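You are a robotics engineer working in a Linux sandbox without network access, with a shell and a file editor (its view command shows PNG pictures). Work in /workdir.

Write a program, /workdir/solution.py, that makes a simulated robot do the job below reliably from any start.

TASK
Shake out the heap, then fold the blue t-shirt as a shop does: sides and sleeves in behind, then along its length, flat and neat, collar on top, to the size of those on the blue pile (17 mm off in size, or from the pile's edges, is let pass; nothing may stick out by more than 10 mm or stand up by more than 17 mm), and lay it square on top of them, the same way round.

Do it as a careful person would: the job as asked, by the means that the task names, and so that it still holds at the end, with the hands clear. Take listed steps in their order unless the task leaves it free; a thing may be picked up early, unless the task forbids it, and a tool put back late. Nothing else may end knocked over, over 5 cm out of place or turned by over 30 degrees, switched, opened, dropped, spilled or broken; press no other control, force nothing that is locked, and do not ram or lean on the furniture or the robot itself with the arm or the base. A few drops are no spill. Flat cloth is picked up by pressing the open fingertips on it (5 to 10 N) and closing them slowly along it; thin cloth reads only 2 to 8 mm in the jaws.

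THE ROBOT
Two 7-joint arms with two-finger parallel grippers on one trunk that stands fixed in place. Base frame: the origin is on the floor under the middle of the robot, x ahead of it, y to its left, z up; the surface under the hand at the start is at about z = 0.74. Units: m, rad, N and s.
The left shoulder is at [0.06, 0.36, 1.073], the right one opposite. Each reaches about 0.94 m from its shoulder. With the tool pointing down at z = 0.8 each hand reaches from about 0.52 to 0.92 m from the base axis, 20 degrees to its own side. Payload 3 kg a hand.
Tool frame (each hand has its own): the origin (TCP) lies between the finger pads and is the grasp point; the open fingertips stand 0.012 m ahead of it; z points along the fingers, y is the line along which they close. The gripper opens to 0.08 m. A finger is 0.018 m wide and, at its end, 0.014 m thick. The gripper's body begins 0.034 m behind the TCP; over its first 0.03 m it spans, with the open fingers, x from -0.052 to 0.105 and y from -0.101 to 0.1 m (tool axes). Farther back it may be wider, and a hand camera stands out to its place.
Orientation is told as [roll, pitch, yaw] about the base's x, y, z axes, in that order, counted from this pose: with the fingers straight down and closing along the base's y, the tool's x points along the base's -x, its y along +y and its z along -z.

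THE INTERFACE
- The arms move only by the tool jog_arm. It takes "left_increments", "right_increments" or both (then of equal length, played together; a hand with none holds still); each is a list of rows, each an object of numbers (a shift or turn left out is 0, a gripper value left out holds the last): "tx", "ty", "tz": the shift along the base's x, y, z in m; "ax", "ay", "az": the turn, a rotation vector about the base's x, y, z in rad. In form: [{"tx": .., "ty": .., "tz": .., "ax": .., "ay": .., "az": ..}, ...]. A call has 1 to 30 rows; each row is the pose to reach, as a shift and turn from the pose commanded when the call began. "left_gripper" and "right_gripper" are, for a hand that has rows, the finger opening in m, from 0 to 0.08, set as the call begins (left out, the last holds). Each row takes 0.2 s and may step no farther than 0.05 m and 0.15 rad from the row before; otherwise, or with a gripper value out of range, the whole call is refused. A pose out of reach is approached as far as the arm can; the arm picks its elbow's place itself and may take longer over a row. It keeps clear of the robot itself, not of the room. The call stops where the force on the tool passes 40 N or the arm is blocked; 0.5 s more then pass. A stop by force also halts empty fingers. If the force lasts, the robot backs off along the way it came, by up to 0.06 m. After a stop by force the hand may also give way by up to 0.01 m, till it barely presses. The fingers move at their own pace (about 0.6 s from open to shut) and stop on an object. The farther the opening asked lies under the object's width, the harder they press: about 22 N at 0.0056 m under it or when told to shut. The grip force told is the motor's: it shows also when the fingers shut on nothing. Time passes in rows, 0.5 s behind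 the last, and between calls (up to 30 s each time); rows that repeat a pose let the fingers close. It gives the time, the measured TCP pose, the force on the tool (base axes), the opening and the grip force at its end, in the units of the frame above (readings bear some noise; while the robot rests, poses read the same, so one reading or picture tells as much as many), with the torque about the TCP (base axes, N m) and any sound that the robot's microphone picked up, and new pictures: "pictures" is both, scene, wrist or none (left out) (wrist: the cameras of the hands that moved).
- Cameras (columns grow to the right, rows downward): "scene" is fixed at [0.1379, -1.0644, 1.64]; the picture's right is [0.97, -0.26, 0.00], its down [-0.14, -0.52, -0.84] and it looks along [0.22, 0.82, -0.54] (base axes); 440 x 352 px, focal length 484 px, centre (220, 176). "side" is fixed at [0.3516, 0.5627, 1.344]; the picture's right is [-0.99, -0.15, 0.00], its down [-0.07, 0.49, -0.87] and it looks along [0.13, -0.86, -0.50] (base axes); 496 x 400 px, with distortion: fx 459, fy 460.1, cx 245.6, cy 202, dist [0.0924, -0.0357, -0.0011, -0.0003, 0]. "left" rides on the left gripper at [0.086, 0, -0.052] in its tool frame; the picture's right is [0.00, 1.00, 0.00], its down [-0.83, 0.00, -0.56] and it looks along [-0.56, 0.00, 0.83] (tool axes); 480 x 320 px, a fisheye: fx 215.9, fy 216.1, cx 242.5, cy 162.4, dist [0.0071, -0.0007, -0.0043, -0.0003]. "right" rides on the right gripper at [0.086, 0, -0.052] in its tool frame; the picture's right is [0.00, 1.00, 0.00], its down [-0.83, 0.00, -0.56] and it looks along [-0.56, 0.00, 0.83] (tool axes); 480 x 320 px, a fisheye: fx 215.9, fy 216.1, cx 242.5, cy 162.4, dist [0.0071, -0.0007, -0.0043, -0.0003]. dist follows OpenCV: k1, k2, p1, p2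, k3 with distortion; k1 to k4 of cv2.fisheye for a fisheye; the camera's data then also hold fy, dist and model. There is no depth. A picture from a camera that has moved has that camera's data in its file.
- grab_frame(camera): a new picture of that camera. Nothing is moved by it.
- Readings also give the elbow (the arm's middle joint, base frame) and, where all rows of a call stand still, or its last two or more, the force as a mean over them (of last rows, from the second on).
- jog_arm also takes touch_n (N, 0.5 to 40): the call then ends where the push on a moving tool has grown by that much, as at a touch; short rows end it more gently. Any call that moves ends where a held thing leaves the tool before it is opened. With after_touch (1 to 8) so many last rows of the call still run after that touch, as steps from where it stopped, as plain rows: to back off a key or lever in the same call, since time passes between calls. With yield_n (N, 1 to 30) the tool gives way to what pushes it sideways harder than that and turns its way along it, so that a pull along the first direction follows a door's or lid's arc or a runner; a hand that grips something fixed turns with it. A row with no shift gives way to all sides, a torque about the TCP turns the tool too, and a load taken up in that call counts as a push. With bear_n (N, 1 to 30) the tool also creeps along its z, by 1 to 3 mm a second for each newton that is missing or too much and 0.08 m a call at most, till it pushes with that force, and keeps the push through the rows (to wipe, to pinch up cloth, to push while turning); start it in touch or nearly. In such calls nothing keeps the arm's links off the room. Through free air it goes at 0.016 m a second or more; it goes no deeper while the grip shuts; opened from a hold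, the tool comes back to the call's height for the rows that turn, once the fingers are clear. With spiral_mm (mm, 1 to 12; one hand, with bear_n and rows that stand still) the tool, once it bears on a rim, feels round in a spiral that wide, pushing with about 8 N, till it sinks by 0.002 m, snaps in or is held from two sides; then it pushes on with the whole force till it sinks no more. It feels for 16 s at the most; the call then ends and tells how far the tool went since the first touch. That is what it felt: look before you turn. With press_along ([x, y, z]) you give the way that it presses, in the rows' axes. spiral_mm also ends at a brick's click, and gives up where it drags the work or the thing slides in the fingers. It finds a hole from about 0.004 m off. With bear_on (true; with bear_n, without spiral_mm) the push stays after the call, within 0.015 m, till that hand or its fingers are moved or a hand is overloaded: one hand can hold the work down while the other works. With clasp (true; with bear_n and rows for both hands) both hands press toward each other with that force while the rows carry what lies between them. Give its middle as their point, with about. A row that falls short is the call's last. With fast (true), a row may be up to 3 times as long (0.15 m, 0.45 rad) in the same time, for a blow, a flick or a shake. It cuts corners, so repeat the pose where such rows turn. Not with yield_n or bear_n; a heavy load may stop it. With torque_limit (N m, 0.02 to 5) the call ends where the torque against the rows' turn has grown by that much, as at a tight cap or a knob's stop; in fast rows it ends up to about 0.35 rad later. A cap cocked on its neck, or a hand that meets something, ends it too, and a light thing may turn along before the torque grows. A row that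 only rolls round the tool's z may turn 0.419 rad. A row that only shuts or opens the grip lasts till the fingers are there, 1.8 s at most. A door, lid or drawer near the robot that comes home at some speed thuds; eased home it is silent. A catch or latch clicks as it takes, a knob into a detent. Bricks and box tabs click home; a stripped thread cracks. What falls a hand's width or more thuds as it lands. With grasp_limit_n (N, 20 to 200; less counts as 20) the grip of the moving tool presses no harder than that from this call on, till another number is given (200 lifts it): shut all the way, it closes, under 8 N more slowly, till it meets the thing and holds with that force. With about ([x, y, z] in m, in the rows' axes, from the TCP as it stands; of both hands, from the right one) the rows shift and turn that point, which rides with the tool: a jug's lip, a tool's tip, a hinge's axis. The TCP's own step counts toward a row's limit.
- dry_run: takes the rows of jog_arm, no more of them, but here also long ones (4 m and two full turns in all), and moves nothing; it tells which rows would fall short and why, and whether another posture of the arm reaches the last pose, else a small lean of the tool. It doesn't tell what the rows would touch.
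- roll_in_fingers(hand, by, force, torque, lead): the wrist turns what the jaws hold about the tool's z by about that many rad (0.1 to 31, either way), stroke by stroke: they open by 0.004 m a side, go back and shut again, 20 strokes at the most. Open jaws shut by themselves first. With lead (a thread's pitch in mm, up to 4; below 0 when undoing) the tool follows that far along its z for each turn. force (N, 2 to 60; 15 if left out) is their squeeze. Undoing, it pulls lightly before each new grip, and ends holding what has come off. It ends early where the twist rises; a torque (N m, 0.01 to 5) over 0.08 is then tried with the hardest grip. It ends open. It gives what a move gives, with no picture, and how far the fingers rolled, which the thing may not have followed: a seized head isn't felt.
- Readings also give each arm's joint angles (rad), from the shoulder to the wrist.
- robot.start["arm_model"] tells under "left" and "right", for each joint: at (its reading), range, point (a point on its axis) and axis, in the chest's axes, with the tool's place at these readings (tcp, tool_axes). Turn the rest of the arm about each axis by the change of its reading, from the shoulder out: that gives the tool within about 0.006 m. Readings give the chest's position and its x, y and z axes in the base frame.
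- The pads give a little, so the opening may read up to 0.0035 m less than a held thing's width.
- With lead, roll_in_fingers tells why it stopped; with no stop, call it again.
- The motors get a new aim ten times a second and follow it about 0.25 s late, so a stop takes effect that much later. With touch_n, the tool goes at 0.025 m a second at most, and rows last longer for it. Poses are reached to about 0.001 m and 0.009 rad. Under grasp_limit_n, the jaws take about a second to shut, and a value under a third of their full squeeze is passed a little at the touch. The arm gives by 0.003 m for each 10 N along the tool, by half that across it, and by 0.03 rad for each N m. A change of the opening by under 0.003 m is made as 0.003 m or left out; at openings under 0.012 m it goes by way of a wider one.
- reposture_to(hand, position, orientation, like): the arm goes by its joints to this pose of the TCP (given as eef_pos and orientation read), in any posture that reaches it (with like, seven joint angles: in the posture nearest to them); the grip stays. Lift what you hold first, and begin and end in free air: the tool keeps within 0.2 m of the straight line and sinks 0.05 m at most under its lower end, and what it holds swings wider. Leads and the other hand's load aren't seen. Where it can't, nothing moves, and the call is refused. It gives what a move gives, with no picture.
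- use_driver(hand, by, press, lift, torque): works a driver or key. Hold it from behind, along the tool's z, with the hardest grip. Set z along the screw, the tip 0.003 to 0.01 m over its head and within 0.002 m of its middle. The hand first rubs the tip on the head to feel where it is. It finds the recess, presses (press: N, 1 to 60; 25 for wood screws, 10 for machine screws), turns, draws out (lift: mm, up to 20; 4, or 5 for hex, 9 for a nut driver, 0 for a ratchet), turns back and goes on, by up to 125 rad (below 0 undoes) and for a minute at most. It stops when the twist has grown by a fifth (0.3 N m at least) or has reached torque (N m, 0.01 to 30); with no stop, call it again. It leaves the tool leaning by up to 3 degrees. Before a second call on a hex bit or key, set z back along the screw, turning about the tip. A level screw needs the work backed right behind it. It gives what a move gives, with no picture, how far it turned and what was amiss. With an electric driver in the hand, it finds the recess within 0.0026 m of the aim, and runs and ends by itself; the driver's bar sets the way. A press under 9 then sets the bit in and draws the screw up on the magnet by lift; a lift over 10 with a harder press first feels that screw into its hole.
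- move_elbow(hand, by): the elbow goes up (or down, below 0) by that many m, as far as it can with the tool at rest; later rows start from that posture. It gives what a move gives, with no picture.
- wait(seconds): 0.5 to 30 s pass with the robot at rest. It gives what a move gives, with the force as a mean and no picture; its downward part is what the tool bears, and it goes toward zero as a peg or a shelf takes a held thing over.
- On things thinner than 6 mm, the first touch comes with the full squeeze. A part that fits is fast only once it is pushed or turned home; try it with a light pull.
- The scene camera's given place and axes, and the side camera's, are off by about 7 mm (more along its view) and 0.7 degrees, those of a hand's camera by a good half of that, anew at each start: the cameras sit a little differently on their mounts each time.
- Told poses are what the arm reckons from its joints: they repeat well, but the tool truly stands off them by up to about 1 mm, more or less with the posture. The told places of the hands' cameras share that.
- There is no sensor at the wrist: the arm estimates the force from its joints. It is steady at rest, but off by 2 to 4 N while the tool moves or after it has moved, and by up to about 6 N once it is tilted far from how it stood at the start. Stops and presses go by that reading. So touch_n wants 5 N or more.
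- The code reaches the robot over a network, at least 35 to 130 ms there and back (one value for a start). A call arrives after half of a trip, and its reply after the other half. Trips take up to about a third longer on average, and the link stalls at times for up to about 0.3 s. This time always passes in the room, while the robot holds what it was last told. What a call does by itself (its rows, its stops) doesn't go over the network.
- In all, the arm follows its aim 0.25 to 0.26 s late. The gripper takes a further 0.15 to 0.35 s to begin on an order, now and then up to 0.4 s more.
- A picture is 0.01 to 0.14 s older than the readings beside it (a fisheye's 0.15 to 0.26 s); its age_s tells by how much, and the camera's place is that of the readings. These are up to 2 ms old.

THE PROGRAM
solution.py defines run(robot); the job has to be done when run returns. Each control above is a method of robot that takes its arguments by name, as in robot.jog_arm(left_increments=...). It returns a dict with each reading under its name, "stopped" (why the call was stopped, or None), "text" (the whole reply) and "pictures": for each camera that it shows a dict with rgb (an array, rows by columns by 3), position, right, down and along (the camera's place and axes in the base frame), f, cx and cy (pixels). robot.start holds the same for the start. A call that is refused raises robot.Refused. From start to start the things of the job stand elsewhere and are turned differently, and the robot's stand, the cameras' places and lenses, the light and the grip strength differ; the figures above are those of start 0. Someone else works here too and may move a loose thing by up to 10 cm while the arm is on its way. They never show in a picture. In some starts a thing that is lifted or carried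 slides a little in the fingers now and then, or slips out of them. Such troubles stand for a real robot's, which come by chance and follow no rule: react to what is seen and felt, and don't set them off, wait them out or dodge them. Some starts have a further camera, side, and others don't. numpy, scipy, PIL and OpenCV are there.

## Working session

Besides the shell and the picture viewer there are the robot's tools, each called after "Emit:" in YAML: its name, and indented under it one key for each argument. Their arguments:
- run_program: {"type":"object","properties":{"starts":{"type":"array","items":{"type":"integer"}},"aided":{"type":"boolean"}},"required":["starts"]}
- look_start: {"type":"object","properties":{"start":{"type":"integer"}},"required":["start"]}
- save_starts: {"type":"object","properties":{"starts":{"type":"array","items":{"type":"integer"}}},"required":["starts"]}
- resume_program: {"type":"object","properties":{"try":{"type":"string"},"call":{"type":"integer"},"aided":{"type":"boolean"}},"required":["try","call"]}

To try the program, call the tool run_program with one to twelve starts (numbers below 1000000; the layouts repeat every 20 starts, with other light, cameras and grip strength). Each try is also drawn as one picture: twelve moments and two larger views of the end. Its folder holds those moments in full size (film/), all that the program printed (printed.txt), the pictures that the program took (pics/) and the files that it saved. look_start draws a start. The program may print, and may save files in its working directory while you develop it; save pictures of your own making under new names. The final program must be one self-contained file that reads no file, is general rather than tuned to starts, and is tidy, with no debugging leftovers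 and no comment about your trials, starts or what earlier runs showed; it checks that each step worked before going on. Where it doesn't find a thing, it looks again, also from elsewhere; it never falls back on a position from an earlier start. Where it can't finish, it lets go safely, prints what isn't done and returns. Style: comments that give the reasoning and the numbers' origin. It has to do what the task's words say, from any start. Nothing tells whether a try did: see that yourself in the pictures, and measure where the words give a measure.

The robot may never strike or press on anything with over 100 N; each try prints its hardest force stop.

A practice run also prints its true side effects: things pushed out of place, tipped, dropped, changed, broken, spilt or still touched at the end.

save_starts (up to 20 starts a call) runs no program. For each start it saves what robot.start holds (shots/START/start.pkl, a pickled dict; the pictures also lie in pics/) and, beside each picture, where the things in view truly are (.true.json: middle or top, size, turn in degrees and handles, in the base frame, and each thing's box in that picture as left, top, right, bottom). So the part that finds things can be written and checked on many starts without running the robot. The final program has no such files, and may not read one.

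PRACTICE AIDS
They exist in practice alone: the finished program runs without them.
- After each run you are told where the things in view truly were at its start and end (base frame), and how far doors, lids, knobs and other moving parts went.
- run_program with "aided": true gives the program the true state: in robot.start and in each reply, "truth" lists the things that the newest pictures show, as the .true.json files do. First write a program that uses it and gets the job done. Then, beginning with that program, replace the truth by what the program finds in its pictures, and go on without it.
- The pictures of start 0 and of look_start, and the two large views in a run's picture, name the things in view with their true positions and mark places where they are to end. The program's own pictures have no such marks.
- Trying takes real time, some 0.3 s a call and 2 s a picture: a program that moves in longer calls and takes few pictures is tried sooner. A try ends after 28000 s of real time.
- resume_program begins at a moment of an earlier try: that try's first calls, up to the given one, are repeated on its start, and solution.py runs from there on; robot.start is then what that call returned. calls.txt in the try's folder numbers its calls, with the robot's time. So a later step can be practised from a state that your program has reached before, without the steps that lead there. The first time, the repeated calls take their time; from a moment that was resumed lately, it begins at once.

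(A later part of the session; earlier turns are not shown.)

```bash
cd /workdir; wc -l src/*.py; cat src/a_arms.py
```

```text
  236 src/a_arms.py
  275 src/b_eyes.py
  157 src/c_shape.py
  713 src/d_job.py
 1381 total
"""Shakes out a heaped t-shirt, folds it as a shop does and lays it on the pile of folded ones.

1. The pile is measured with the hand cameras; it gives the size to fold to.
2. The shirt is shaken and hung by its corners till it lies open and face down.
3. Each side with its sleeve is folded onto the back, then the collar half over the hem half.
4. Both hands lift the packet by its fold and lay it on the pile.
Each step is checked, by the jaws' opening or in pictures. Lengths are in m, angles in rad.
"""
import itertools
from contextlib import suppress

import cv2
import numpy as np
from scipy.ndimage import map_coordinates
from scipy.optimize import least_squares
from scipy.spatial.transform import Rotation

HANDS = ("left", "right")
SIDE = {"left": 1, "right": -1}
OTHER = {"left": "right", "right": "left"}
QUARTER = np.pi / 2
TABLE = 0.74                                # height of the work top, from the task
SHOULDER = np.array([0.06, 0.36, 1.073])    # the left one, from the task


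class Setback(Exception):
    """A step did not work out; the job goes on from a fresh look at the table."""


class GiveUp(Exception):
    """The job cannot be finished."""


def unit(vector):
    return np.asarray(vector, float) / np.linalg.norm(vector)


def heading(angle):
    return np.array([np.cos(angle), np.sin(angle)])


def bearing(vector):
    return float(np.arctan2(vector[1], vector[0]))


def leftward(vector):
    return np.array([-vector[1], vector[0]])


def wrap(angle):
    return (angle + np.pi) % (2 * np.pi) - np.pi


# ---------------------------------------------------------------------------------- hand poses
# A pose is [x, y, z, yaw, lean x, lean y]. At yaw 0 the jaws close along y and the camera sits on
# the robot's side of the hand; the lean tips the fingers from straight down toward that direction.
# Such poses can be blended linearly, and the wrist then turns the way that its joint allows.

FINGERS_DOWN = np.diag([-1.0, 1.0, -1.0])
# The last joint runs from -3.65 to 2.08 rad (arm_model). As yaw, counted from the arm's own
# direction and positive where the camera swings outward, that is this range, less 0.25 each side.
WRIST_RANGE = (-1.83, 3.40)
NEAREST, FARTHEST = 0.18, 0.685     # the wrist's distance from the shoulder, within the elbow's range
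# Points on the underside of the gripper's body and of its camera, in tool axes (from the task).
HAND_UNDERSIDE = np.array([[x, y, -0.034] for x in (-0.052, -0.01, 0.035) for y in np.linspace(-0.101, 0.101, 11)]
                          + [[x, y, -0.034] for x in (0.055, 0.075, 0.095, 0.115) for y in (-0.03, 0, 0.03)])


def pose_at(xy, z, yaw=0.0, lean=(0.0, 0.0)):
    return np.array([xy[0], xy[1], z, yaw, lean[0], lean[1]], float)


def tipping(lean):
    return Rotation.from_rotvec([lean[1], -lean[0], 0.0])


def attitude(pose):
    return (tipping(pose[4:]) * Rotation.from_rotvec([0, 0, pose[3]])).as_matrix() @ FINGERS_DOWN


def from_shoulder(hand, xy):
    return np.asarray(xy[:2]) - SHOULDER[:2] * [1, SIDE[hand]]


def wrist_turn(hand, xy, yaw):
    return -SIDE[hand] * (yaw - bearing(from_shoulder(hand, xy)))


def unwound(hand, xy, yaw):
    """The same yaw, plus the whole turns that bring it nearest to the middle of the wrist's range."""
    offset = wrist_turn(hand, xy, yaw) - np.mean(WRIST_RANGE)
    return yaw - SIDE[hand] * (wrap(offset) - offset)


def wrist_limited(hand, xy, yaw):
    turn = wrist_turn(hand, xy, yaw)
    return yaw - SIDE[hand] * (np.clip(turn, *WRIST_RANGE) - turn)


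def wrist_distance(hand, pose):
    """Shoulder to wrist centre, which lies 0.207 m behind the TCP and 0.088 m inward (arm_model)."""
    fingers = attitude(pose)[:, 2]
    flange = pose[:3] - 0.207 * fingers - SHOULDER * [1, SIDE[hand], 1]
    return np.linalg.norm(flange - 0.088 * unit(flange - (flange @ fingers) * fingers))


def within_reach(hand, pose):
    """The pose, leaned just enough to keep the wrist where the elbow's range lets it go."""
    pose = pose.copy()
    outward = unit(from_shoulder(hand, pose))
    for _ in range(45):
        distance = wrist_distance(hand, pose)
        if NEAREST <= distance <= FARTHEST:
            break
        pose[4:] += 0.015 * outward * (1 if distance > 0.5 else -1)
    return pose


def hands_gap(first, second):
    """The least distance, seen from above, between the bodies of two hands in these poses."""
    first, second = ((pose[:3] + HAND_UNDERSIDE @ attitude(pose).T)[:, :2] for pose in (first, second))
    return np.linalg.norm(first[:, None] - second, axis=-1).min()


def arms_gap(places):
    """How far, seen from above, the nearer hand stays on its own side of the arm that reaches past it."""
    gaps = [np.inf]
    for hand in HANDS:
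        arm = unit(from_shoulder(OTHER[hand], places[OTHER[hand]]))
        offset = places[hand][:2] - places[OTHER[hand]][:2]
        if offset @ arm < 0:
            gaps.append(SIDE[hand] * offset @ leftward(arm))
    return min(gaps)


class Arms:
    """Moves the hands through poses, and raises Setback where they do not get there."""

    def __init__(self, robot):
        self.robot = robot
        self.state = dict(robot.start)

    def call(self, name, **arguments):
        try:
            reply = getattr(self.robot, name)(**arguments)
        except self.robot.Refused as refusal:
            raise Setback(f"{name} was refused: {refusal}") from refusal
        self.state.update(reply)
        return reply

    def attitude(self, hand):
        return Rotation.from_euler("xyz", self.state[hand + "_orientation"]).as_matrix() @ FINGERS_DOWN

    def pose(self, hand):
        position, axes = self.state[hand + "_eef_pos"], self.attitude(hand)
        lean = axes[:2, 2] / np.sinc(np.arccos(np.clip(-axes[2, 2], -1, 1)) / np.pi)
        yaw = bearing(-tipping(lean).inv().apply(axes[:, 0]))
        return pose_at(position, position[2], unwound(hand, position, yaw), lean)

    def holds(self, hand):
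        # Empty jaws shut to 0.5 mm or less; cloth keeps them 2 mm or more apart.
        return 0.001 < self.state[hand + "_width"] < 0.025

    def rows(self, hand, poses):
        start, axes = self.pose(hand)[:3], self.attitude(hand)
        steps = [np.r_[pose[:3] - start, Rotation.from_matrix(attitude(pose) @ axes.T).as_rotvec()]
                 for pose in poses]
        return [dict(zip(("tx", "ty", "tz", "ax", "ay", "az"), step.tolist())) for step in steps]

    def follow(self, paths, opening=None, **options):
        """Plays equally long lists of poses, one for each hand that moves."""
        paths = {hand: [within_reach(hand, pose) for pose in path] for hand, path in paths.items()}
        count, done = len(next(iter(paths.values()))), 0
        while done < count:
            # A call takes 30 rows, and its rotation vectors have to stay short of half a turn.
            end = done + 1
            while end < min(count, done + 30) and all(
                    abs(path[end][3] - path[done][3]) < 2.3 for path in paths.values()):
                end += 1
            arguments = {hand + "_increments": self.rows(hand, path[done:end]) for hand, path in paths.items()}
            if opening is not None:
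                arguments.update({hand + "_gripper": opening for hand in paths})
            reply = self.call("jog_arm", **arguments, **options)
            if reply["stopped"]:
                if "touch_n" in options and all(self.holds(hand) for hand in paths):
                    return
                raise Setback(f"a move was stopped: {reply['stopped']}")
            for hand, path in paths.items():
                if "bear_n" not in options and np.linalg.norm(self.pose(hand)[:3] - path[end - 1][:3]) > 0.015:
                    raise Setback(f"the {hand} arm fell short")
            done = end

    def line(self, goals, step=0.04, turn=0.12, start=None):
        """Straight paths to the goal poses, in rows no longer than step (m) and turn (rad)."""
        start = start or {hand: self.pose(hand) for hand in goals}
        changes = {hand: within_reach(hand, goal) - start[hand] for hand, goal in goals.items()}
        count = int(max(1, *(np.ceil(max(np.linalg.norm(change[:3]) / step, np.linalg.norm(change[3:]) / turn))
                             for change in changes.values())))
        return {hand: [start[hand] + change * (row + 1) / count for row in range(count)]
                for hand, change in changes.items()}

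    def move(self, *waypoints, step=0.04, turn=0.12, rest=0, opening=None, **options):
        """Goes through the waypoints (each a dict of hand: pose) without a halt, then rests some rows."""
        paths = {hand: [self.pose(hand)] for hand in waypoints[0]}
        for goals in waypoints:
            leg = self.line(goals, step, turn, {hand: path[-1] for hand, path in paths.items()})
            paths = {hand: path + leg[hand] for hand, path in paths.items()}
        self.follow({hand: path[1:] + path[-1:] * rest for hand, path in paths.items()}, opening, **options)

    def dash(self, *waypoints, **options):
        """A quick move of empty hands through free air."""
        self.move(*waypoints, step=0.09, turn=0.3, fast=True, **options)

    def shifted(self, hands, shift):
        return {hand: self.pose(hand) + np.r_[shift, 0, 0, 0] for hand in hands}

    def level(self, hands, z):
        return {hand: np.r_[self.pose(hand)[:2], z, self.pose(hand)[3:]] for hand in hands}

    def stay(self, hands, **options):
        self.follow({hand: [self.pose(hand)] for hand in hands}, **options)

    def straighten_elbow(self, hand, always=False):
        """Over many moves the elbow creeps sideways; this puts it back upright, with the hand in place."""
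        joints = self.state[hand + "_joint angles"]
        if not always and abs(joints[2]) < 0.35 and abs(joints[4]) < 0.8:
            return
        pose = self.pose(hand)
        swing = -SIDE[hand] * bearing(from_shoulder(hand, pose))
        upright = [swing, 0.1, 0.0, 1.7, 0.0, 1.6, -wrist_turn(hand, pose, pose[3])]
        try:
            self.call("reposture_to", hand=hand, position=list(self.state[hand + "_eef_pos"]),
                      orientation=list(self.state[hand + "_orientation"]), like=[float(a) for a in upright])
        except Setback:
            pass    # nothing has moved, and the present posture still works
```

```bash
cd /workdir; cat src/b_eyes.py
```

```text
# ------------------------------------------------------------------------------------- pictures
# Pictures of the hand cameras are redrawn as maps: the view from straight above onto a level
# plane. A map's rows run along x and its columns along y.

CELL = 0.002    # about one camera pixel from half a metre up
MAP_ORIGIN = np.array([0.12, -0.72])
MAP_XY = MAP_ORIGIN + CELL * np.stack(np.indices((470, 630)), axis=-1)
CAMERA_ON_HAND = np.array([0.086, 0.0, -0.052])     # from the task, in tool axes
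CAMERA_SLANT = np.arctan2(0.56, 0.83)               # it looks toward the fingers by this angle
FINGER_ROW = 0.66                                   # share of the picture's rows above the fingers


def camera_over(xy, z, yaw=0.0, tilt=0.25):
    """The hand pose that puts its camera at this place, looking down and ahead by tilt."""
    pose = pose_at(xy, z, yaw, (tilt - CAMERA_SLANT) * heading(yaw))
    pose[:3] -= attitude(pose) @ CAMERA_ON_HAND
    return pose


def project(picture, points, error):
    """Pixels of base-frame points; error is the mount's shift and turn, in the camera's axes."""
    axes = np.array([picture["right"], picture["down"], picture["along"]])
    local = ((points - picture["position"]) @ axes.T - error[:3]) @ Rotation.from_rotvec(error[3:]).as_matrix()
    radius = np.hypot(local[..., 0], local[..., 1]) + 1e-12
    angle = np.arctan2(radius, local[..., 2])
    scale = angle * np.polyval([*picture["dist"][::-1], 1], angle ** 2) / radius
    return local[..., :2] * scale[..., None] * [picture["f"], picture["fy"]] + [picture["cx"], picture["cy"]]


def disc(diameter):
    size = 2 * int(round(diameter / CELL / 2)) + 1
    return cv2.getStructuringElement(cv2.MORPH_ELLIPSE, (size, size))


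def morph(mask, operation, diameter):
    return cv2.morphologyEx(mask.astype(np.uint8), operation, disc(diameter)) > 0


def grown(mask, margin):
    return clearance(mask) <= margin


def clearance(mask):
    """For each cell, the distance to the nearest cell of the mask."""
    return CELL * cv2.distanceTransform((~mask).astype(np.uint8), cv2.DIST_L2, cv2.DIST_MASK_PRECISE)


def distance_outside(mask):
    """For each cell, the distance to the mask's edge; below 0 inside."""
    distance = clearance(mask) - clearance(~mask)
    return distance - np.sign(distance) * CELL / 2


def area(mask):
    return mask.sum() * CELL ** 2


def blobs(mask, least_area):
    """The connected parts of a mask that cover least_area (m^2) or more, largest first."""
    _, labels, stats, _ = cv2.connectedComponentsWithStats(mask.astype(np.uint8))
    areas = stats[1:, cv2.CC_STAT_AREA] * CELL ** 2
    return [labels == index + 1 for index in np.argsort(-areas) if areas[index] >= least_area]


def outline(mask):
    """Base-frame points round the largest part of a mask, counter-clockwise from above."""
    contours, _ = cv2.findContours(mask.astype(np.uint8), cv2.RETR_EXTERNAL, cv2.CHAIN_APPROX_NONE)
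    return MAP_ORIGIN + CELL * max(contours, key=cv2.contourArea)[:, 0, ::-1]


def polygon_mask(corners):
    cells = np.round((np.asarray(corners) - MAP_ORIGIN)[:, ::-1] / CELL * 16).astype(np.int32)
    return cv2.fillPoly(np.zeros(MAP_XY.shape[:2], np.uint8), [cells], 1, shift=4) > 0


def hull_mask(points):
    return polygon_mask(cv2.convexHull(np.asarray(points, np.float32))[:, 0])


def sample(layer, points):
    cells = np.round((np.asarray(points) - MAP_ORIGIN) / CELL).astype(int)
    cells = np.clip(cells, 0, np.array(layer.shape[:2]) - 1)
    return layer[cells[..., 0], cells[..., 1]]


class View:
    """One picture as a map at height z, sorted into blue cloth, its white print and bare wood."""

    def __init__(self, picture, error, z):
        self.eye, self.z = np.asarray(picture["position"]), z
        pixels = project(picture, np.dstack([MAP_XY, np.full(MAP_XY.shape[:2], z)]), error).astype(np.float32)
        height, width = picture["rgb"].shape[:2]
        off_centre = np.linalg.norm(pixels - [picture["cx"], picture["cy"]], axis=-1)
        # The fisheye's image circle is as wide as the picture, and dark at its rim.
        self.seen = (pixels[..., 1] > 1) & (pixels[..., 1] < FINGER_ROW * height) & (off_centre < 0.46 * width)
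        colour = cv2.remap(picture["rgb"].astype(np.float32), pixels, None, cv2.INTER_LINEAR)
        self.colour = cv2.GaussianBlur(colour, (0, 0), 0.6) + 1
        red, green, blue = np.moveaxis(self.colour, -1, 0)

        # These ratios do not depend on the light's strength. Blueness is about 0.5 on the cloth,
        # -0.4 on wood and near 0 on anything white or grey; the share of green tells wood from
        # red or yellow things, and the cloth from teal ones.
        blueness = (blue - red) / (blue + red)
        hue = (green - blue) / np.maximum(red - blue, 1)
        warm = self.seen & (blueness < -0.15)
        wood_blueness, wood_hue = (np.median(blueness[warm]), np.median(hue[warm])) if warm.any() else (-0.4, 0.55)
        self.wood = self.seen & (np.abs(blueness / wood_blueness - 1.1) < 0.5) & (np.abs(hue - wood_hue) < 0.22)
        bluish = self.seen & (blue > 1.15 * green)
        core = morph(bluish & (blueness > 0.22), cv2.MORPH_OPEN, 0.006)
        core |= bluish & (blueness > 0.12) & grown(core, 0.04)     # seen aslant, the cloth has a pale sheen
        # Where blue is nearly level with red, a blurred edge is half cloth and half wood.
        blue_cloth = self.seen & grown(core, 0.004) & (blueness > -0.05)

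        # The print is what is neither blue nor wood within the cloth's hull, an emblem's radius
        # deep at most; it lies on the outline where a fold crosses it.
        inner, self.cloth = np.zeros_like(core), np.zeros_like(core)
        for blob in blobs(blue_cloth, 0.002):      # anything smaller is some other blue thing
            inner |= hull_mask(outline(blob)) & grown(blob, 0.05)
            self.cloth |= blob
        inner &= self.seen & ~grown(morph(self.wood, cv2.MORPH_OPEN, 0.008), 0.003)
        self.cloth |= inner
        # The print reflects about four times as much red as the cloth; its edge lies halfway.
        self.white = inner & (red > 2.5 * np.median(red[core])) if core.any() else inner

    def shadow_of(self, corners, top):
        """The cells that a block with this footprint, from the table up to top, covers in the map."""
        scales = [(self.eye[2] - self.z) / (self.eye[2] - z) for z in (TABLE, top)]
        return hull_mask(np.vstack([self.eye[:2] + (corners - self.eye[:2]) * scale for scale in scales]))

    def raised(self, mask, height):
        """Where the cells of a mask lie if what they show stands this much higher than the map."""
        scale = 1 - height / (self.eye[2] - self.z)
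        row, column = (1 - scale) * (self.eye[:2] - MAP_ORIGIN) / CELL
        shrink = np.array([[scale, 0, column], [0, scale, row]])
        return cv2.warpAffine(mask.astype(np.uint8), shrink, mask.shape[::-1], flags=cv2.INTER_NEAREST) > 0

    def emblem_near(self, place, within):
        """The middle of the whole, round emblem that lies nearest to place, or None."""
        found = []
        for blob in blobs(morph(self.white, cv2.MORPH_OPEN, 0.04), 0.004):    # the opening drops the lettering
            rim = outline(blob)
            middle = MAP_XY[polygon_mask(rim)].mean(axis=0)
            radii = np.linalg.norm(rim - middle, axis=1)
            if radii.std() < 0.07 * radii.mean() and self.seen[grown(blob, 0.006)].all():
                found.append((np.linalg.norm(middle - place), tuple(middle)))
        return np.array(min(found)[1]) if found and min(found)[0] < within else None


class Frame:
    """A place and a direction on the table: v runs along a shirt toward its collar, u to v's left."""

    def __init__(self, origin, along):
        self.origin, self.along = np.asarray(origin, float), unit(along)
        self.across = leftward(self.along)

    def at(self, u, v):
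        return self.origin + np.multiply.outer(u, self.across) + np.multiply.outer(v, self.along)

    def local(self, points):
        offset = np.asarray(points) - self.origin
        return offset @ self.across, offset @ self.along


class Pile(Frame):
    """The top shirt of the pile, measured in a view from above; the origin is its middle."""

    def __init__(self, view, emblem):
        offset = MAP_XY - emblem
        distance = np.linalg.norm(offset, axis=-1)
        blob = next(part for part in blobs(view.cloth & (distance < 0.19), 0) if sample(part, emblem))
        rim = outline(blob)
        gap = np.minimum(clearance(blob ^ morph(blob, cv2.MORPH_ERODE, 0.004)), 0.006)

        # A folded shirt is its own mirror image, and the cap on the gaps discounts a heap that touches it.
        def lopsidedness(frame):
            u, v = frame.local(rim)
            return sample(gap, frame.at(-u, v)).mean()
        axis = min((Frame(emblem + shift * leftward(heading(angle)), heading(angle))
                    for angle in np.radians(np.arange(0, 180, 0.5)) for shift in (-0.002, 0, 0.002)),
                   key=lopsidedness)
        # The lettering lies under the emblem, on the side away from the collar.
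        lettering = view.white & blob & (distance > 0.055) & (distance < 0.09)
        if lettering.any() and offset[lettering].mean(axis=0) @ axis.along > 0:
            axis = Frame(axis.origin, -axis.along)

        u, v = axis.local(rim)
        flank = (np.abs(v - 0.03) < 0.07) & (np.abs(u) < 0.11)
        middle = np.abs(u) < 0.065
        if not ((flank & (u > 0)).any() and (flank & (u < 0)).any()):
            raise Setback("the pile's sides are hidden")
        left, right = np.median(u[flank & (u > 0)]), np.median(u[flank & (u < 0)])
        fold, collar = np.median(v[middle & (v < 0)]), v[middle].max()
        super().__init__(axis.at((left + right) / 2, (fold + collar) / 2), axis.along)
        self.width, self.length, self.top, self.emblem = left - right, collar - fold, view.z, emblem

    def corners(self, margin=0.0):
        return self.at((self.width / 2 + margin) * np.array([1, -1, -1, 1]),
                       (self.length / 2 + margin) * np.array([1, 1, -1, -1]))


def shirt_in(views, pile):
    """The mask of the largest piece of cloth beside the pile, or None."""
    cloth = np.any([view.cloth & ~view.shadow_of(pile.corners(0.016), pile.top) for view in views], axis=0)
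    # Raised cloth looks wider than it is; where any view shows wood, there is none.
    cloth &= ~np.any([grown(view.wood, 0.003) & ~view.cloth for view in views], axis=0)
    parts = blobs(morph(cloth, cv2.MORPH_OPEN, 0.004), 0.002)
    return polygon_mask(outline(parts[0])) if parts else None


class Table:
    """What lies where on the table, from several views at the table's height."""

    TALL = 0.085    # every other thing is taken to be this tall, as a basket or a small bottle is

    def __init__(self, views, pile, earlier=None):
        hidden = [view.shadow_of(pile.corners(0.016), pile.top) for view in views]
        self.shirt = shirt_in(views, pile)
        self.white = np.any([view.white & ~shadow for view, shadow in zip(views, hidden)], axis=0)
        self.whole = self.shirt is not None and np.any([view.seen for view in views], axis=0)[grown(self.shirt, 0.01)].all()

        if earlier is None:
            top = blobs(morph(np.any([view.wood for view in views], axis=0), cv2.MORPH_OPEN, 0.012), 0)[0]
            depth = top.sum(axis=0)
            free_run = top[:, depth > 0.9 * depth.max()]
            self.edge = MAP_ORIGIN[0] + CELL * np.median(free_run.argmax(axis=0))
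            self.wall = MAP_ORIGIN[0] + CELL * (len(top) - 1 - np.median(free_run[::-1].argmax(axis=0)))
        else:
            self.edge, self.wall = earlier.edge, earlier.wall
        beyond = (MAP_XY[..., 0] < self.edge + 0.01) | (MAP_XY[..., 0] > self.wall - 0.02)

        # Nothing stands on a line of sight that ends on bare table or cloth; what such lines leave,
        # level by level, are the things. A glint on the wood shows in one view only, and drops out.
        # Each camera reports the things on its own side, where they hide least.
        aside = [np.abs(MAP_XY[..., 1] - view.eye[1]) for view in views]
        own = [view.seen & ~beyond & (distance < np.min(aside, axis=0) + 0.02) for view, distance in zip(views, aside)]
        bare = [view.seen & morph(view.wood | grown(view.cloth, 0.006) | shadow, cv2.MORPH_CLOSE, 0.008)
                for view, shadow in zip(views, hidden)]
        taken = (earlier.things if earlier else True) & ~beyond
        self.things = np.zeros_like(beyond)
        for level in np.arange(0, self.TALL, 0.01):
            seen, free = (np.any([view.raised(mask, level) for view, mask in zip(views, masks)], axis=0)
                          for masks in (own, bare))
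            # Out of view, a level is like the one under it and a little wider, as a basket flares.
            taken = morph((seen | grown(taken, CELL)) & ~free, cv2.MORPH_OPEN, 0.006)
            self.things |= taken

        things, on_pile = grown(morph(self.things, cv2.MORPH_CLOSE, 0.04), 0.006), polygon_mask(pile.corners(0.012))
        self.height = np.select([MAP_XY[..., 0] > self.wall - 0.015, things, on_pile],
                                [1.0, self.TALL, pile.top - TABLE + 0.004], 0.0)
        self.hand_room = distance_outside(self.height >= self.TALL)
        self.cloth_room = distance_outside((self.height > 0) | beyond)

    def has_room_for(self, pose, opening):
        """Whether a hand in this pose stays off the things, the pile and the wall."""
        axes = attitude(pose)
        underside = pose[:3] + HAND_UNDERSIDE @ axes.T
        fingers = pose[:2] + np.outer([-1, 0, 1], axes[:2, 1]) * (opening / 2 + 0.014)
        return bool(np.all(underside[:, 2] - TABLE >= np.maximum(sample(self.height, underside[:, :2]), 0.012))
                    and np.all(pose[2] - TABLE >= sample(self.height, fingers)))

    def best_place(self, places, shape):
        """The frame among places that leaves most room round a shape.

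        Each row of shape is (u, v, room): a point of the cloth, and the room that a hand needs
        there to pinch it later (0 if none has to).
        """
        u, v, room = np.transpose(shape)

        def margin(place):
            points = place.at(u, v)
            spare = np.minimum(sample(self.cloth_room, points), sample(self.hand_room, points) - room)
            return np.sort(np.minimum(spare, 0.04))[:4] @ [1, 0.3, 0.1, 0.1]
        return max(places, key=margin)
```

```bash
cd /workdir; cat src/c_shape.py
```

```text
# ----------------------------------------------------------------------------- the shirt's shape
# One half of the flat shirt's outline as (u, v) from the middle of its hem, measured in pictures:
# hem corner, armpit, the two ends of the cuff, shoulder, collar tip and neck.
HALF_SHIRT = np.array([(0.157, 0.0), (0.16, 0.255), (0.205, 0.255), (0.24, 0.335),
                       (0.135, 0.385), (0.052, 0.43), (0.0, 0.42)])
SHIRT = np.vstack([HALF_SHIRT, HALF_SHIRT[-2::-1] * [-1, 1]])
HEM_CORNER, ARMPIT, CUFF_LOW, CUFF_TIP, SHOULDER_TOP, COLLAR_TIP, NECK = HALF_SHIRT
STATIONS = np.arange(0.05, 0.39, 0.02)      # the v at which the folded sides are measured
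COLLAR_HALF = STATIONS > 0.2                # those of the half that ends on top


def just_inside(mask, tip, radius=0.028):
    """Where to pinch a tip of the cloth: about 12 mm in from both edges of a square corner."""
    return MAP_XY[mask & (np.linalg.norm(MAP_XY - tip, axis=-1) < radius)].mean(axis=0)


def farthest(points, direction):
    return points[np.argmax(points @ direction)]


def find_hem(shirt):
    """The hem's frame, if the shirt lies open: it is the one straight edge of its width with a
    square corner at each end."""
    if area(shirt) < 0.097:     # open, the shirt covers 0.1 to 0.14 m^2, doubled 0.06 to 0.09
        return None
    rim = outline(shirt)
    tips = cv2.approxPolyDP(cv2.convexHull(rim.astype(np.float32)), 0.003, True)[:, 0]
    best, best_score = None, 0
    for left, right in itertools.permutations(tips, 2):
        half = np.linalg.norm(left - right) / 2
        if not 0.8 < half / HEM_CORNER[0] < 1.08:
            continue
        hem = Frame((left + right) / 2, leftward(right - left))
        across, along = np.linspace(-1, 1, 15), np.linspace(0.025, 0.12, 6)
        inside = sample(shirt, hem.at(*np.meshgrid(across * (half - 0.022), along))).mean(axis=0).min()
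        beside = sample(shirt, hem.at(*np.meshgrid([-half - 0.035, half + 0.035], along))).mean()
        below = sample(shirt, hem.at(across * half, np.full(15, -0.02))).mean()
        score = inside - beside - below
        if score > 0.8 and score + half > best_score:
            best, best_score = hem, score + half
    if best is None:
        return None
    left, right = (hem_corner(shirt, best, side) for side in (1, -1))
    return Frame((left + right) / 2, leftward(right - left))


def hem_corner(shirt, frame, side):
    return farthest(outline(shirt), side * frame.across - frame.along)


def cuff_tip(shirt, frame, side):
    rim = outline(shirt)
    return rim[np.argmax(rim @ (side * frame.across + 0.3 * frame.along) + (frame.local(rim)[1] > 0.25))]


def shows_front(shirt, white, hem):
    """Whether an open shirt lies face up, as far as can be told.

    Laid down by the cuffs, it has its collar part turned over. Face up, that may hide all of the
    print; face down, it brings a sliver of the emblem into view along its fold.
    """
    end = np.percentile(hem.local(MAP_XY[shirt])[1], 99.5)
    v = hem.local(MAP_XY[white & morph(shirt, cv2.MORPH_ERODE, 0.008)])[1]
    return np.sum(v < end - 0.04) * CELL ** 2 > 0.0003 or (end < 0.35 and np.sum(v >= end - 0.04) * CELL ** 2 < 0.0001)


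def thick_part(shirt):
    """The shirt without its thin tips, which may stand up and are then seen out of place."""
    return blobs(morph(shirt, cv2.MORPH_OPEN, 0.016), 0)[0]


def rim_tips(shirt):
    """(hand, tip) all round a heap; first those that stick out most, where fewest layers lie."""
    shirt = thick_part(shirt)
    centre, rim = MAP_XY[shirt].mean(axis=0), outline(shirt)
    tips = [farthest(rim, heading(angle)) for angle in np.radians(np.arange(0, 360, 20))]
    tips.sort(key=lambda tip: area(shirt & (np.linalg.norm(MAP_XY - tip, axis=-1) < 0.05)))
    return [("left" if tip[1] > centre[1] else "right", tip) for tip in tips]


def sided_tips(shirt, hem, face_up, tip_of):
    """The hem corner or the cuff of an open shirt that is each hand's to take.

    Each side goes to the hand that will have it when the shirt lies ready to be folded: face down,
    with its collar toward the robot.
    """
    return {hand: tip_of(thick_part(shirt), hem, SIDE[hand] if face_up else -SIDE[hand]) for hand in HANDS}


def loose_pairs(shirt, laid):
    """Pairs of tips to hang a shirt by that was laid down doubled, heading this way; the best first.

    The corner that lies farthest off the fold is a cuff, and the end of the fold that is farther
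    from it is the other cuff. The nearer end, a hem corner, opens the shirt too, but sideways.
    """
    tips = cv2.approxPolyDP(cv2.convexHull(outline(thick_part(shirt)).astype(np.float32)), 0.003, True)[:, 0]
    ends = [farthest(tips, laid + side * leftward(laid)) for side in (1, -1)]
    depth = np.abs((tips - ends[0]) @ leftward(unit(ends[1] - ends[0])))
    # The share of cloth round a tip is 1/4 at a true corner and nears 1/2 along an edge.
    bluntness = np.array([shirt[np.linalg.norm(MAP_XY - tip, axis=-1) < 0.05].mean() for tip in tips])
    loose = tips[np.argmax(np.where(depth > 0.5 * depth.max(), depth - 0.6 * bluntness, -1))]
    ends.sort(key=lambda end: -np.linalg.norm(end - loose))
    return [dict(zip(HANDS, pair)) for end in ends if np.linalg.norm(end - loose) > 0.2
            for pair in ((end, loose), (loose, end))]


def along_edges(corners):
    """Points 10 mm apart along a line of (u, v) corners."""
    return np.vstack([np.linspace(start, end, int(np.linalg.norm(end - start) / 0.01), endpoint=False)
                      for start, end in zip(corners, corners[1:])])


def firm_edges(folds):
    """The edges that lie in a known place even if sleeves or hem curl: collar, shoulders and sides.

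    folds has an entry for each side (1 or -1) that is being folded in: None, or once it is done its
    flank at the STATIONS.
    """
    points = []
    for side in (1, -1):
        top = along_edges(np.array([NECK, COLLAR_TIP, SHOULDER_TOP]))
        points.append(top[top[:, 0] < (0.072 if side in folds else 1)] * [side, 1])    # short of the fold
        if side not in folds:
            points.append(along_edges(np.array([HEM_CORNER + [0, 0.045], ARMPIT - [0, 0.02]])) * [side, 1])
        elif folds[side] is not None:
            points.append(np.c_[side * folds[side], STATIONS])
    return np.vstack(points)


def settle(shirt, frame, edges):
    """Shifts and turns a frame till these (u, v) points lie on the outline; also gives how far each is inside."""
    depth = -distance_outside(shirt)

    def moved(change):
        return Frame(frame.origin + change[:2], heading(bearing(frame.along) + change[2]))

    def misfit(change):
        return map_coordinates(depth, ((moved(change).at(*edges.T) - MAP_ORIGIN) / CELL).T, order=1, mode="nearest")
    # The light pull toward the given frame settles what the edges leave open.
    fit = least_squares(lambda change: np.r_[misfit(change - 1), 0.1 * (change - 1)], np.ones(3),
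                        loss="soft_l1", f_scale=0.003, diff_step=1e-3)
    return moved(fit.x - 1), misfit(fit.x - 1)


def flank(shirt, frame, side, stations):
    """How far out to one side the shirt reaches at each of these v."""
    u, v = frame.local(outline(shirt))
    return np.array([np.max(side * u[np.abs(v - station) < 0.01], initial=0) for station in stations])


def strip_axis(shirt, frame):
    """The frame on the middle line of a shirt with both sides folded in, and its two flanks at the stations."""
    offsets = (flank(shirt, frame, 1, STATIONS) - flank(shirt, frame, -1, STATIONS)) / 2
    slope, offset = np.polyfit(STATIONS, offsets, 1)
    axis = Frame(frame.at(offset, 0), frame.along + slope * frame.across)
    return axis, np.array([flank(shirt, axis, side, STATIONS) for side in (1, -1)])
```

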